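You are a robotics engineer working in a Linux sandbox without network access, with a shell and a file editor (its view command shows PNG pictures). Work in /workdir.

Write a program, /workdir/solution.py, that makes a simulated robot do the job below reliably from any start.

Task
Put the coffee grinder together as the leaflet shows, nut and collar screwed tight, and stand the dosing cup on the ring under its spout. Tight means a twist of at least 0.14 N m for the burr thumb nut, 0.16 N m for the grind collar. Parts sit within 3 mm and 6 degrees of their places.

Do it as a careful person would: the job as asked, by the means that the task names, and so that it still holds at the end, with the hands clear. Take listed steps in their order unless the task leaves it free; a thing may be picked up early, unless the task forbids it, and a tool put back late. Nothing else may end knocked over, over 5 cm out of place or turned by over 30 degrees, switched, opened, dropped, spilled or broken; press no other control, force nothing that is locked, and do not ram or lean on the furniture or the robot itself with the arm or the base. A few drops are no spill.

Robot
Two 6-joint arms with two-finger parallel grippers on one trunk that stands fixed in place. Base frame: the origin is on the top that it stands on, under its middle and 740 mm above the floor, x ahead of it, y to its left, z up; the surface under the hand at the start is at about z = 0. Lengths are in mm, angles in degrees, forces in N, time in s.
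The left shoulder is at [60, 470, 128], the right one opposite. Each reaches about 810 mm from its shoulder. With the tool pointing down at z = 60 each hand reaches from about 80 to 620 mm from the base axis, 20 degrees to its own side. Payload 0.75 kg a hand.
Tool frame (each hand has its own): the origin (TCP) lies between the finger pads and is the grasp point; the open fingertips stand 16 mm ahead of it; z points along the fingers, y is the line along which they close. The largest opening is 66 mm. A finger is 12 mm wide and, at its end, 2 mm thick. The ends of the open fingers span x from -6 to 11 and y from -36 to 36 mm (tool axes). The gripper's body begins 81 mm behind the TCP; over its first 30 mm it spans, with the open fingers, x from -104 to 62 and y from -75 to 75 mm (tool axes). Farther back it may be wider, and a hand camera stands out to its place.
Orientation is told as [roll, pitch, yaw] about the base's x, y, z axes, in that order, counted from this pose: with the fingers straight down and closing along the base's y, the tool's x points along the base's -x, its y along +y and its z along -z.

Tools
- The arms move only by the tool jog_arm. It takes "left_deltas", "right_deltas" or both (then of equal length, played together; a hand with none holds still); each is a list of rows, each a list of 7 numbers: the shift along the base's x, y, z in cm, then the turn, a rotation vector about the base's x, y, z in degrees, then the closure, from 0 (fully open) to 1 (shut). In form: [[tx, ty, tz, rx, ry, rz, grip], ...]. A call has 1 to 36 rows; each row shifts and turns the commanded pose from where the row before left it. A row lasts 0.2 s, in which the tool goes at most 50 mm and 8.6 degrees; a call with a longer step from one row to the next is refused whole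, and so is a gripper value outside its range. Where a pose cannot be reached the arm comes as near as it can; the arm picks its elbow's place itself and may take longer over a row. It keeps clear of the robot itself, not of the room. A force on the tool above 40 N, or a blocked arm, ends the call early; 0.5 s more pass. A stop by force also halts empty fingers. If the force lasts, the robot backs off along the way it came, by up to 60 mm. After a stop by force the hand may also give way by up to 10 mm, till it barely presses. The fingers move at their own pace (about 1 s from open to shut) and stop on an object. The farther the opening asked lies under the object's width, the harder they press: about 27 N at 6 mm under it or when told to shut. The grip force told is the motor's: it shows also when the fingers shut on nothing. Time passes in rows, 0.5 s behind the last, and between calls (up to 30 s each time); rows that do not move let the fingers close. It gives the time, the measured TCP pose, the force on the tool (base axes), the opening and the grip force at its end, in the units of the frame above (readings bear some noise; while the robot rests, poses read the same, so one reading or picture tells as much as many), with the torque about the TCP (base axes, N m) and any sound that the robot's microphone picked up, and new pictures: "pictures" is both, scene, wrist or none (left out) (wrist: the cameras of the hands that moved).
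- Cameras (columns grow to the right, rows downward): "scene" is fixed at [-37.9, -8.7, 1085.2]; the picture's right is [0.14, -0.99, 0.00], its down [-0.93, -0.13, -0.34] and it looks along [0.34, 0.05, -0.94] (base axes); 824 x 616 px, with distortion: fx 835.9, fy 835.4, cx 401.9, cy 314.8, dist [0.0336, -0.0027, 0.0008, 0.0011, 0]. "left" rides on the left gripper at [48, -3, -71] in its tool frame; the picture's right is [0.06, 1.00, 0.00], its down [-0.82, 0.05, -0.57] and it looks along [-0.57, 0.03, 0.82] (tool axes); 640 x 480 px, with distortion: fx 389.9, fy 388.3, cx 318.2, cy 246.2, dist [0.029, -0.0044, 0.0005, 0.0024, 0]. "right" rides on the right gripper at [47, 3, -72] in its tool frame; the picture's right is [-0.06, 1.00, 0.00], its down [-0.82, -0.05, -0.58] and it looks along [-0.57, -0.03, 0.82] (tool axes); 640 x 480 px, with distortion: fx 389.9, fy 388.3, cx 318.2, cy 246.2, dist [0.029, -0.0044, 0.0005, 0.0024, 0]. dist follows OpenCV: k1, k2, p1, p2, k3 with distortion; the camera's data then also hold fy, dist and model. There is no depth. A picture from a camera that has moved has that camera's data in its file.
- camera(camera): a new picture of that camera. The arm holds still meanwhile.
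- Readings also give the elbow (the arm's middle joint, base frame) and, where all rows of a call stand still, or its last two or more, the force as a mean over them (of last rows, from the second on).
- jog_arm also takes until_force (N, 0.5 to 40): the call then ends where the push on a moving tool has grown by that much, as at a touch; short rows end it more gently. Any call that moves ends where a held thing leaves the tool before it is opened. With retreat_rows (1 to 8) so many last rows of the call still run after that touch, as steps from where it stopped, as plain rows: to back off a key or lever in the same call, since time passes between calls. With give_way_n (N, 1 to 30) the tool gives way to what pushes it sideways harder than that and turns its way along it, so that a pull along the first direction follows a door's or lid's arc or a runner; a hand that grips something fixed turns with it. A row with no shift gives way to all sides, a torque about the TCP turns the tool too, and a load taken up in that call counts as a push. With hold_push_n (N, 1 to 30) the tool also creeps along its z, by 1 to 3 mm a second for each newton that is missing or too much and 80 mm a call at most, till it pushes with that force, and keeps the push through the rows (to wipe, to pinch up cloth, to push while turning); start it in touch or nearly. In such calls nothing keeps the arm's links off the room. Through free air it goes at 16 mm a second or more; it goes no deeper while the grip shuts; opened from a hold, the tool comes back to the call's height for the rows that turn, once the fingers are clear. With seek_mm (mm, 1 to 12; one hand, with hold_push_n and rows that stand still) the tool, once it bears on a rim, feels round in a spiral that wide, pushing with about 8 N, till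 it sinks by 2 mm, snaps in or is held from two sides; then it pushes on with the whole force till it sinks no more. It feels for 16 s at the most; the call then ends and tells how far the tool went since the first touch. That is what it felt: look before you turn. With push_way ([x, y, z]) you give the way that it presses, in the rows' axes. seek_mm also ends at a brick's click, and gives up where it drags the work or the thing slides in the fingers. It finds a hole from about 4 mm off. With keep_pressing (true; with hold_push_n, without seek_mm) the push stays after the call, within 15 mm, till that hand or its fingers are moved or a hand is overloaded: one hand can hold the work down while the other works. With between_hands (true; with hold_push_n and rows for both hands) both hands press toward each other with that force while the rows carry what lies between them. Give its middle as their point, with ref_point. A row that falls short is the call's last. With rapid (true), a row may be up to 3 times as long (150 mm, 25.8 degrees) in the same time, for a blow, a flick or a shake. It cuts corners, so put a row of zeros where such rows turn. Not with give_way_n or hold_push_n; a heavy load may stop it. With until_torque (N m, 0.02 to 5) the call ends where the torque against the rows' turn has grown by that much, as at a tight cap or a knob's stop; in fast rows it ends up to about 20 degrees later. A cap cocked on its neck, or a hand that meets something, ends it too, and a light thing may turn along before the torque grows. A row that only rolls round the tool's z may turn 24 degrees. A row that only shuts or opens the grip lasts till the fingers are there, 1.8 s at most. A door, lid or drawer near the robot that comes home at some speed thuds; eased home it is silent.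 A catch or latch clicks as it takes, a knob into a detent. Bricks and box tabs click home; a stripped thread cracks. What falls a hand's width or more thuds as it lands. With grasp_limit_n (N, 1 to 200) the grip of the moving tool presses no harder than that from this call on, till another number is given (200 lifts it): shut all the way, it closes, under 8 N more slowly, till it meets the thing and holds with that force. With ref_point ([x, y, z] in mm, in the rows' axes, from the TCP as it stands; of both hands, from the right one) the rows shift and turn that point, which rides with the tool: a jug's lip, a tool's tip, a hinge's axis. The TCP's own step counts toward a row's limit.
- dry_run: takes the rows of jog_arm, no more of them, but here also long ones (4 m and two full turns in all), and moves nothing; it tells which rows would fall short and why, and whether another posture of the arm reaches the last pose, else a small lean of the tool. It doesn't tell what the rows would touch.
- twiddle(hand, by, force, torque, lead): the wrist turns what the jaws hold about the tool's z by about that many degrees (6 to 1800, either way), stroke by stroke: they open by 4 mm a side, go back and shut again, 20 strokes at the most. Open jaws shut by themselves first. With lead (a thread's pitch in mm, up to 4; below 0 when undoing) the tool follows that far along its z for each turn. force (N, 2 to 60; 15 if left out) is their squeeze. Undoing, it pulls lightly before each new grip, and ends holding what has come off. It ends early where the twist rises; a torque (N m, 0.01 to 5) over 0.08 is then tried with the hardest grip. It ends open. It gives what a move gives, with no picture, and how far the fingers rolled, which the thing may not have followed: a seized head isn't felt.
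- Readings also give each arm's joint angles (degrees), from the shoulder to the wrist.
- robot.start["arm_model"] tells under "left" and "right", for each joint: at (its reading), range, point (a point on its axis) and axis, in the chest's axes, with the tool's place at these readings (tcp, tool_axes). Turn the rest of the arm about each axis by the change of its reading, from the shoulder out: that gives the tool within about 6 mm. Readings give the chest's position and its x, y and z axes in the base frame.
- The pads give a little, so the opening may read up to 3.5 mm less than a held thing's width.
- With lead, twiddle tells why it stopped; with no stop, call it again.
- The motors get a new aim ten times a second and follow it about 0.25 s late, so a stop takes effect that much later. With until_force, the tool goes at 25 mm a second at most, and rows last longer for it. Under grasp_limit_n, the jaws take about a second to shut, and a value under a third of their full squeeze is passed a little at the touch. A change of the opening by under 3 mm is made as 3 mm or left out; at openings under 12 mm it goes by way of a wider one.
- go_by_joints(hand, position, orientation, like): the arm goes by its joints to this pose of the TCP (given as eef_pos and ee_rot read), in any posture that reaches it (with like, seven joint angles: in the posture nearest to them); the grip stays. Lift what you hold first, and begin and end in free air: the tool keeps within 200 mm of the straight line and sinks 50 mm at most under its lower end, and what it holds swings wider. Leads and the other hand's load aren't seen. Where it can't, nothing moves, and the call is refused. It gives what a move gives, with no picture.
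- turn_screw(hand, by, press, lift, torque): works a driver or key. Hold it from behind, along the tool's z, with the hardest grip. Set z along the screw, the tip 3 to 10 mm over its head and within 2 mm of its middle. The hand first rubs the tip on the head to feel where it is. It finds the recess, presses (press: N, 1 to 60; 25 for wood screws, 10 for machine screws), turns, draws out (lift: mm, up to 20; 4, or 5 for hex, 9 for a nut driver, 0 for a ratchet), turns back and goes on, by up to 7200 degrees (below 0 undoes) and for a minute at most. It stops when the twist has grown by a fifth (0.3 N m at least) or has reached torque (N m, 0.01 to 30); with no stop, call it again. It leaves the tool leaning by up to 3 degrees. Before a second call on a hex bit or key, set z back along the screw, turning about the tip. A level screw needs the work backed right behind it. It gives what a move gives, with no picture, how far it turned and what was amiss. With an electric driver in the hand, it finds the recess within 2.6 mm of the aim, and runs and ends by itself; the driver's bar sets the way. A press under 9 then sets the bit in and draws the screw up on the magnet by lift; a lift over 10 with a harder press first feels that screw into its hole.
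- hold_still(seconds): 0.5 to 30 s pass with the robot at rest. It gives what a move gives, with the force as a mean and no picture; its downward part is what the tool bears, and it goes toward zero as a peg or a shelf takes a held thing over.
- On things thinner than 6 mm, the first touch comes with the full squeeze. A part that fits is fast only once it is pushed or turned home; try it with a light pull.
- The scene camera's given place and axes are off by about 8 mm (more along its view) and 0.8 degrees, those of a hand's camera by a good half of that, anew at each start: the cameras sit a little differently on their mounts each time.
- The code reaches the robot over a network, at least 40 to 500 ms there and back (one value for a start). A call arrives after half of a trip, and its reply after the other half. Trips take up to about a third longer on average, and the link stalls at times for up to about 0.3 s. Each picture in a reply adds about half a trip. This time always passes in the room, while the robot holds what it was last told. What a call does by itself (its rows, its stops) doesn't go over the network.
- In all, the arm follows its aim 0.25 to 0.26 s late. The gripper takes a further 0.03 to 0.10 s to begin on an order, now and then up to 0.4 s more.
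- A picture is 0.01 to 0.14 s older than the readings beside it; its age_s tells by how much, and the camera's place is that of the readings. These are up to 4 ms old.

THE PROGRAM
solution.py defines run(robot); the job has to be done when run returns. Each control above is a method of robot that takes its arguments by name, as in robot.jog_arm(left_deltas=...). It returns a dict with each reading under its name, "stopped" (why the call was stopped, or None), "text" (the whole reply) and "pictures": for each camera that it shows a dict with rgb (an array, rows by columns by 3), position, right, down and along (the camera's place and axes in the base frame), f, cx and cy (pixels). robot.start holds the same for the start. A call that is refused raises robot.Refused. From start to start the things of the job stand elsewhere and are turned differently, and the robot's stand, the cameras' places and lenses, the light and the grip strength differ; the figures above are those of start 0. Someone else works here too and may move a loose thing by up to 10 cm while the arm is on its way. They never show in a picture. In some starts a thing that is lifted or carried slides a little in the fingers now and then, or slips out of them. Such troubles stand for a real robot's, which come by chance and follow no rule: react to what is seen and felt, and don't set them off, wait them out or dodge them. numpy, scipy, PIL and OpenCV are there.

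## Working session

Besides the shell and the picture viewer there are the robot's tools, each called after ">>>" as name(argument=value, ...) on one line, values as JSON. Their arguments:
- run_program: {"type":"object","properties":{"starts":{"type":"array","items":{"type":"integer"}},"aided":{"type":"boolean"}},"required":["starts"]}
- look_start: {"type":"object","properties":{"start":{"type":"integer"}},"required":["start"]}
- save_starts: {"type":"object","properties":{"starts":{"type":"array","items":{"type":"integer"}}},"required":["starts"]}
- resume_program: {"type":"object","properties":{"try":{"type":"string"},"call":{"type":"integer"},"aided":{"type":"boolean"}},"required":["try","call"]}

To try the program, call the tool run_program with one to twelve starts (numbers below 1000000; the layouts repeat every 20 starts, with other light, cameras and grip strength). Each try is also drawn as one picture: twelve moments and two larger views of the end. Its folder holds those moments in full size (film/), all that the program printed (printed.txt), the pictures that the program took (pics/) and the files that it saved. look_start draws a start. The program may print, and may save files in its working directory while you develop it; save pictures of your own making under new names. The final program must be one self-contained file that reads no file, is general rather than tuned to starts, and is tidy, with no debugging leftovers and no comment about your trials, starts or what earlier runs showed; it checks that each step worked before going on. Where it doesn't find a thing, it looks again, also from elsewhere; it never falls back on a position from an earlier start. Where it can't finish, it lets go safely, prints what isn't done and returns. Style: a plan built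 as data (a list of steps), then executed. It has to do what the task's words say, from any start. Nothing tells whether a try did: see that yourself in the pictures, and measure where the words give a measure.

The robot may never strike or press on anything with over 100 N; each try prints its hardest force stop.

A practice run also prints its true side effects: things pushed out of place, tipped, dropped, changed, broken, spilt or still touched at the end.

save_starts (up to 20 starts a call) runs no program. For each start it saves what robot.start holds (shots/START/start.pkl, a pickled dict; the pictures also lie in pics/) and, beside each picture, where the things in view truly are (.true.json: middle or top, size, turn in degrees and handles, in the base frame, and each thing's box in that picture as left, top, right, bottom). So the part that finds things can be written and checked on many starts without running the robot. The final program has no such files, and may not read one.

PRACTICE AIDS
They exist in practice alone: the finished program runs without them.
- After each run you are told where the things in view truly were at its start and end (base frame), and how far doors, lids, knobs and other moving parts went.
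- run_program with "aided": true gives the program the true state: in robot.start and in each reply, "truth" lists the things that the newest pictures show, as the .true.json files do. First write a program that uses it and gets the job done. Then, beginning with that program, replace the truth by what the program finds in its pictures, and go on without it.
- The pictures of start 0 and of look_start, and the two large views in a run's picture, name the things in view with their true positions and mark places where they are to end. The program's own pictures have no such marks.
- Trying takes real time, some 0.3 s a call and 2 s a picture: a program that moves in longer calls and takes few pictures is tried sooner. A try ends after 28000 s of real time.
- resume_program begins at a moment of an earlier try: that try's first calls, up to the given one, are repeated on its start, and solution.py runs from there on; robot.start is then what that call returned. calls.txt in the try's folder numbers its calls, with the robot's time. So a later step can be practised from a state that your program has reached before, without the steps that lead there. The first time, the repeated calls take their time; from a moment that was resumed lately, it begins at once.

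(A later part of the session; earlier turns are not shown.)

View /workdir/pics/a.png

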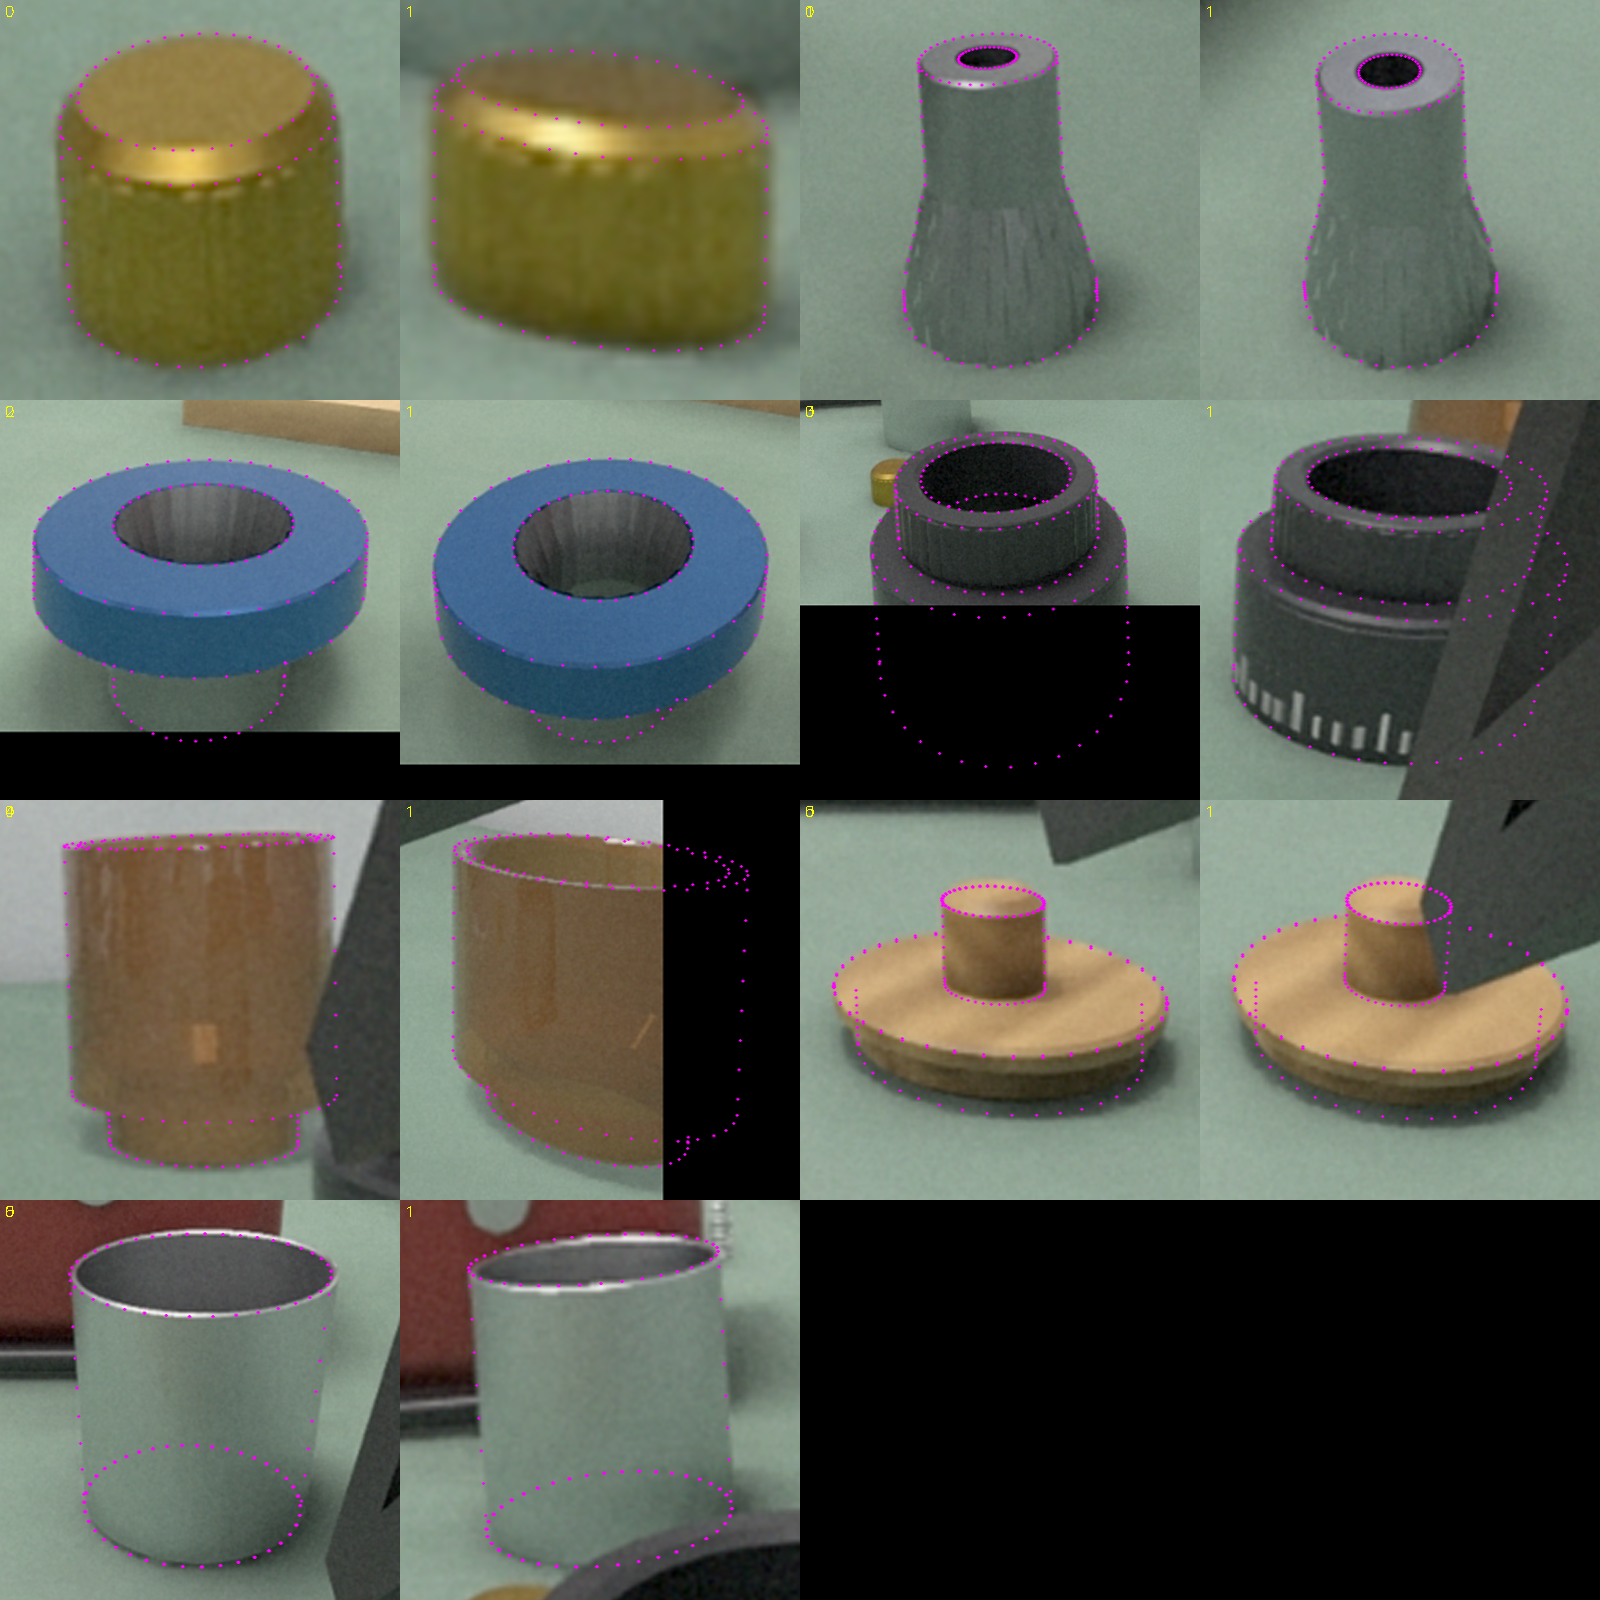

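```bash
cd /workdir; ls; wc -l dev/*.py; ls runs
```

```text
dev
pics
runs
shots
solution.py
start0
   64 dev/base.py
   20 dev/f0.py
   26 dev/f1.py
   33 dev/g0.py
   47 dev/g1.py
   33 dev/g2.py
   10 dev/g3.py
   32 dev/k0.py
   51 dev/k1.py
   12 dev/k2.py
    7 dev/k3.py
   11 dev/mont.py
   56 dev/p0.py
   68 dev/sfm.py
   74 dev/vis.py
  544 total
002_start0
003_start0
003_start1
004_start0
004_start4
004_start8
005_start8
006_start8
```

```bash
cd /workdir/dev; cat base.py; cat vis.py
```

```text
import numpy as np, pickle, time, cv2
from scipy.spatial.transform import Rotation as Rot
np.set_printoptions(precision=2,suppress=True,linewidth=190)
R0=np.diag([-1.,1,-1])
SH={'left':np.array([60,470,127.9]),'right':np.array([60,-470,127.9])}
SG={'left':np.array([-1,1,1,-1,1,-1.]),'right':np.ones(6)}
def Rof(rpy): return Rot.from_euler('xyz',rpy,degrees=True).as_matrix()@R0
def rpy_of(R): return Rot.from_matrix(R@R0).as_euler('xyz',degrees=True)
def Ry(a): c,s=np.cos(a),np.sin(a); return np.array([[c,0,s],[0,1,0],[-s,0,c]])
def Rz(a): c,s=np.cos(a),np.sin(a); return np.array([[c,-s,0],[s,c,0],[0,0,1]])
def T_(R,p): T=np.eye(4);T[:3,:3]=R;T[:3,3]=p;return T
def fk(h,q,full=False):
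    R1=Rz(q[0]);R2=R1@Ry(q[1]);R3=R2@Ry(q[2]);R4=R3@Rz(q[3]);R5=R4@Ry(q[4]);R6=R5@Rz(q[5])
    e=SH[h]+R2@[59.5,0,300];w=e+R3[:,2]*300;p=w+R6[:,2]*199.8
    if full: return T_(R6,p),[SH[h],SH[h],e,w,w,w],[R1[:,2],R2[:,1],R3[:,1],R4[:,2],R5[:,1],R6[:,2]]
    return T_(R6,p)
def jac(h,q):
    T,P,A=fk(h,q,True)
    return np.array([np.r_[np.cross(a,T[:3,3]-p),a] for p,a in zip(P,A)]).T
def ik(h,T):
    R=T[:3,:3];w=T[:3,3]-199.8*R[:,2]-SH[h]
    q1=np.arctan2(w[1],w[0]);r=np.hypot(w[0],w[1]);d=np.hypot(r,w[2]);a=np.hypot(59.5,300);b=300;off=np.arctan2(59.5,300)
    c=(d*d-a*a-b*b)/(2*a*b)
    if abs(c)>1:return None
    e=np.arccos(c);q2=np.arctan2(r,w[2])-np.arctan2(b*np.sin(e),a+b*c)-off;q3=e+off
    M=(Rz(q1)@Ry(q2+q3)).T@R
    q5=np.arccos(np.clip(M[2,2],-1,1));q4=np.arctan2(M[1,2],M[0,2]);q6=np.arctan2(M[2,1],-M[2,0])
    return np.array([q1,q2,q3,q4,q5,q6])
def qread(r,h): return np.radians(np.array(r[h+'_joint angles'])[[0,1,3,4,5,6]])*SG[h]
def Tread(r,h): return T_(Rof(r[h+'_ee_rot']),r[h+'_eef_pos'])
def pose(p,yaw=0,tilt=0,spin=0):
    return T_(Rz(np.radians(yaw))@Ry(np.radians(-tilt))@R0@Rz(np.radians(spin)),p)
def radial(h,p): return np.degrees(np.arctan2(p[1]-SH[h][1],p[0]-SH[h][0]))
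class Bot:
    def __init__(s,robot):
        s.r=robot;s.last=robot.start;s.cmd={h:Tread(robot.start,h) for h in SH};s.g={h:0. for h in SH};s.log=[]
    def jog(s,h,Ts,g=None,**kw):
        rows=[];T=s.cmd[h]
        if g is not None:s.g[h]=g
        for U in Ts:
            rows.append([*map(float,(U[:3,3]-T[:3,3])/10),*map(float,Rot.from_matrix(U[:3,:3]@T[:3,:3].T).as_rotvec(degrees=True)),float(s.g[h])]);T=U
        r=s.r.jog_arm(**{h+'_deltas':rows},**kw);s.cmd[h]=T;s.rec(h,r);return r
    def rec(s,h,r):
        s.last=r;s.log.append(dict(h=h,cmd=s.cmd[h].copy(),r=r))
        for l in r['text'].split('\n'):
            if 'reach' in l or 'stop' in l: print('   !!',l)
    def line(s,h,T,step=35,rstep=8,hold=1,**kw):
        A=s.cmd[h];rv=Rot.from_matrix(T[:3,:3]@A[:3,:3].T).as_rotvec();dp=T[:3,3]-A[:3,3]
        n=int(max(1,np.ceil(np.linalg.norm(dp)/step),np.ceil(np.degrees(np.linalg.norm(rv))/rstep)))
        Ts=[T_(Rot.from_rotvec(rv*k/n).as_matrix()@A[:3,:3],A[:3,3]+dp*k/n) for k in range(1,n+1)]+[T]*hold
        while len(Ts)>36: s.jog(h,Ts[:30]);Ts=Ts[30:]
        return s.jog(h,Ts,**kw)
    def joints(s,h,q,step=35,hold=1,**kw):
        q0=ik(h,s.cmd[h]);n=1
        while True:
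            Ts=[fk(h,q0+(q-q0)*k/n) for k in range(n+1)]
            if all(np.linalg.norm(a[:3,3]-b[:3,3])<step and Rot.from_matrix(a[:3,:3]@b[:3,:3].T).magnitude()<.14 for a,b in zip(Ts,Ts[1:])):break
            n+=1
        Ts=Ts[1:]+[Ts[-1]]*hold
        while len(Ts)>36: s.jog(h,Ts[:30]);Ts=Ts[30:]
        return s.jog(h,Ts,**kw)
    def wait(s,h,t):
        r=s.r.hold_still(seconds=t);s.rec(h,r);return r
    def save(s): pickle.dump((s.r.start,s.log),open('log.pkl','wb'))
import sys;sys.path.insert(0,'/workdir/dev')
from base import *
def unit(v): return v/np.maximum(np.linalg.norm(v,axis=-1,keepdims=True),1e-9)
def inv(T): return T_(T[:3,:3].T,-T[:3,:3].T@T[:3,3])
def apply(T,P): return np.asarray(P)@T[:3,:3].T+T[:3,3]
def ex(d): return T_(cv2.Rodrigues(np.float64(d[3:]))[0],d[:3])
def lg(T): return np.r_[T[:3,3],Rot.from_matrix(T[:3,:3]).as_rotvec()]
def shift(*p): return T_(np.eye(3),p)
class Pic:
    def __init__(s,p):
        s.rgb=p['rgb'];s.f=np.array([p['f'],p['fy']]);s.c=np.array([p['cx'],p['cy']]);s.k=np.array(p['dist'])
        U,_,V=np.linalg.svd(np.array([p['right'],p['down'],p['along']]).T);s.told=T_(U@V,p['position'])
        s.tone=np.log(cv2.GaussianBlur(s.rgb.astype(np.float32),(0,0),.7)+30)
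        s.free=np.ones(s.rgb.shape[:2],np.uint8)
    def project(s,P):
        z=np.maximum(P[...,2],1.);x=np.clip(P[...,0]/z,-2,2);y=np.clip(P[...,1]/z,-2,2);r=x*x+y*y;k=s.k;g=1+k[0]*r+k[1]*r*r
        return np.stack([x*g+2*k[2]*x*y+k[3]*(r+2*x*x),y*g+k[2]*(r+2*y*y)+2*k[3]*x*y],-1)*s.f+s.c
    def ray(s,uv):
        K=np.array([[s.f[0],0,s.c[0]],[0,s.f[1],s.c[1]],[0,0,1]]);xy=cv2.undistortPoints(np.float64(uv).reshape(-1,1,2),K,s.k).reshape(-1,2)
        return unit(np.c_[xy,np.ones(len(xy))])
    def usable(s,uv):
        h,w=s.free.shape;i=np.rint(uv).astype(int);ok=(i[...,0]>2)&(i[...,0]<w-3)&(i[...,1]>2)&(i[...,1]<h-3)
        return ok&(s.free[i[...,1].clip(0,h-1),i[...,0].clip(0,w-1)]>0)
    def edges(s,uv,n,reach,keep=4):
        t=np.arange(-reach-2,reach+2.1);G=uv[:,None]+t[:,None]*n[:,None];al=n[:,None,::-1]*[1,-1]
        prof=sum(cv2.remap(s.tone,np.float32(G+k*al),None,cv2.INTER_LINEAR,borderMode=cv2.BORDER_REPLICATE) for k in(-1.5,0,1.5))/3
        g=np.sqrt(((prof[:,2:]-prof[:,:-2])**2).mean(2))/2
        a,b,c=g[:,:-2],g[:,1:-1],g[:,2:];pk=(b>a)&(b>=c)&s.usable(G[:,2:-2])
        off=t[2:-2]+np.where(pk,.5*(a-c)/np.minimum(a-2*b+c,-1e-9),0);st=b*pk
        o=np.argsort(-st*np.exp(-.5*(off/reach)**2),1)[:,:keep]
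        return np.take_along_axis(off,o,1),np.take_along_axis(st,o,1)
def circle(c,r,n):
    a=(np.arange(n)+.5)*2*np.pi/n;u=np.c_[np.cos(a),np.sin(a),0*a]
    return c+r*u,np.c_[-u[:,1],u[:,0],0*a]
def segment(a,b,n):
    a=np.array(a,float);b=np.array(b,float);return a+(b-a)*((np.arange(n)+.5)/n)[:,None],np.tile(unit(b-a),(n,1))
def flanks(c,r0,z0,r1,z1,eye,n):
    e=eye-c;nr,nz=z1-z0,r0-r1;k=(nr*r0+nz*(z0-e[2]))/(nr*max(np.hypot(e[0],e[1]),1e-6));out=[]
    for sg in(1,-1):
        a=np.arctan2(e[1],e[0])+sg*np.arccos(np.clip(k,-1,1));u=np.array([np.cos(a),np.sin(a),0])
        P,D=segment(c+r0*u+[0,0,z0],c+r1*u+[0,0,z1],n)
        out.append((P if abs(k)<1 else P*np.nan,D))
    return out
def boxedges(c,half,rad,eye,n):
    out=[];h=np.array(half)-rad
    for ax in range(3):
        i,j=(ax+1)%3,(ax+2)%3
        for si in(-1,1):
            for sj in(-1,1):
                m=np.array(c,float);m[i]+=si*h[i];m[j]+=sj*h[j];e=eye-m;d=np.hypot(e[i],e[j]);got=np.full(3,np.nan)
                for sg in(1,-1):
                    a=np.arctan2(e[j],e[i])+sg*np.arccos(min(rad/d,1))
                    if np.cos(a)*si>0 and np.sin(a)*sj>0: got=m.copy();got[i]+=rad*np.cos(a);got[j]+=rad*np.sin(a)
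                u=np.eye(3)[ax];P,D=segment(-h[ax]*u,h[ax]*u,n[ax]);out.append((P+got,D))
    return out
def boxdist(P,c,half,rad):
    q=abs(P-c)-(np.array(half)-rad);return np.linalg.norm(np.maximum(q,0),axis=-1)+np.minimum(q.max(-1),0)-rad
STEPS=np.cumsum(np.linspace(.6,6,60))
def visible(P,eye,inside):
    ok=np.isfinite(P[:,0]);Q=P[ok];ok[ok]=~inside(Q[:,None]+STEPS[:,None]*unit(eye-Q)[:,None]).any(1);return ok
def normals(pic,T,P,D):
    uv=pic.project(apply(T,P));t=unit(pic.project(apply(T,P+.1*D))-uv);return uv,t[:,::-1]*[1,-1]
def draw(pic,uv,k=1,im=None,col=(0,255,255)):
    if im is None: im=cv2.resize(np.ascontiguousarray(pic.rgb[...,::-1]),None,fx=k,fy=k,interpolation=cv2.INTER_CUBIC)
    for u in uv:
        if np.isfinite(u).all():cv2.circle(im,tuple(np.rint(((u+.5)*k-.5)*8).astype(int).tolist()),7,col,-1,cv2.LINE_AA,3)
    return im
def match(off,st,pred,sigma):
    w=st**2/(st**2+.03**2)*np.sqrt(st/.1).clip(0,1.5)*np.exp(-.5*((off-pred[:,None])/sigma)**2);tot=w.sum(1)
    return (w*off).sum(1)/(tot+1e-12),tot/(tot+.15)
def posejac(pic,T,P,n):
    "d(normal offset)/d(object twist in the object's frame)"
    C=apply(T,P);z=C[:,2:];a=n*pic.f/z;g=np.c_[a,-(a*C[:,:2]).sum(1)/z[:,0]]@T[:3,:3]
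    return np.c_[g,np.cross(P,g)]
```

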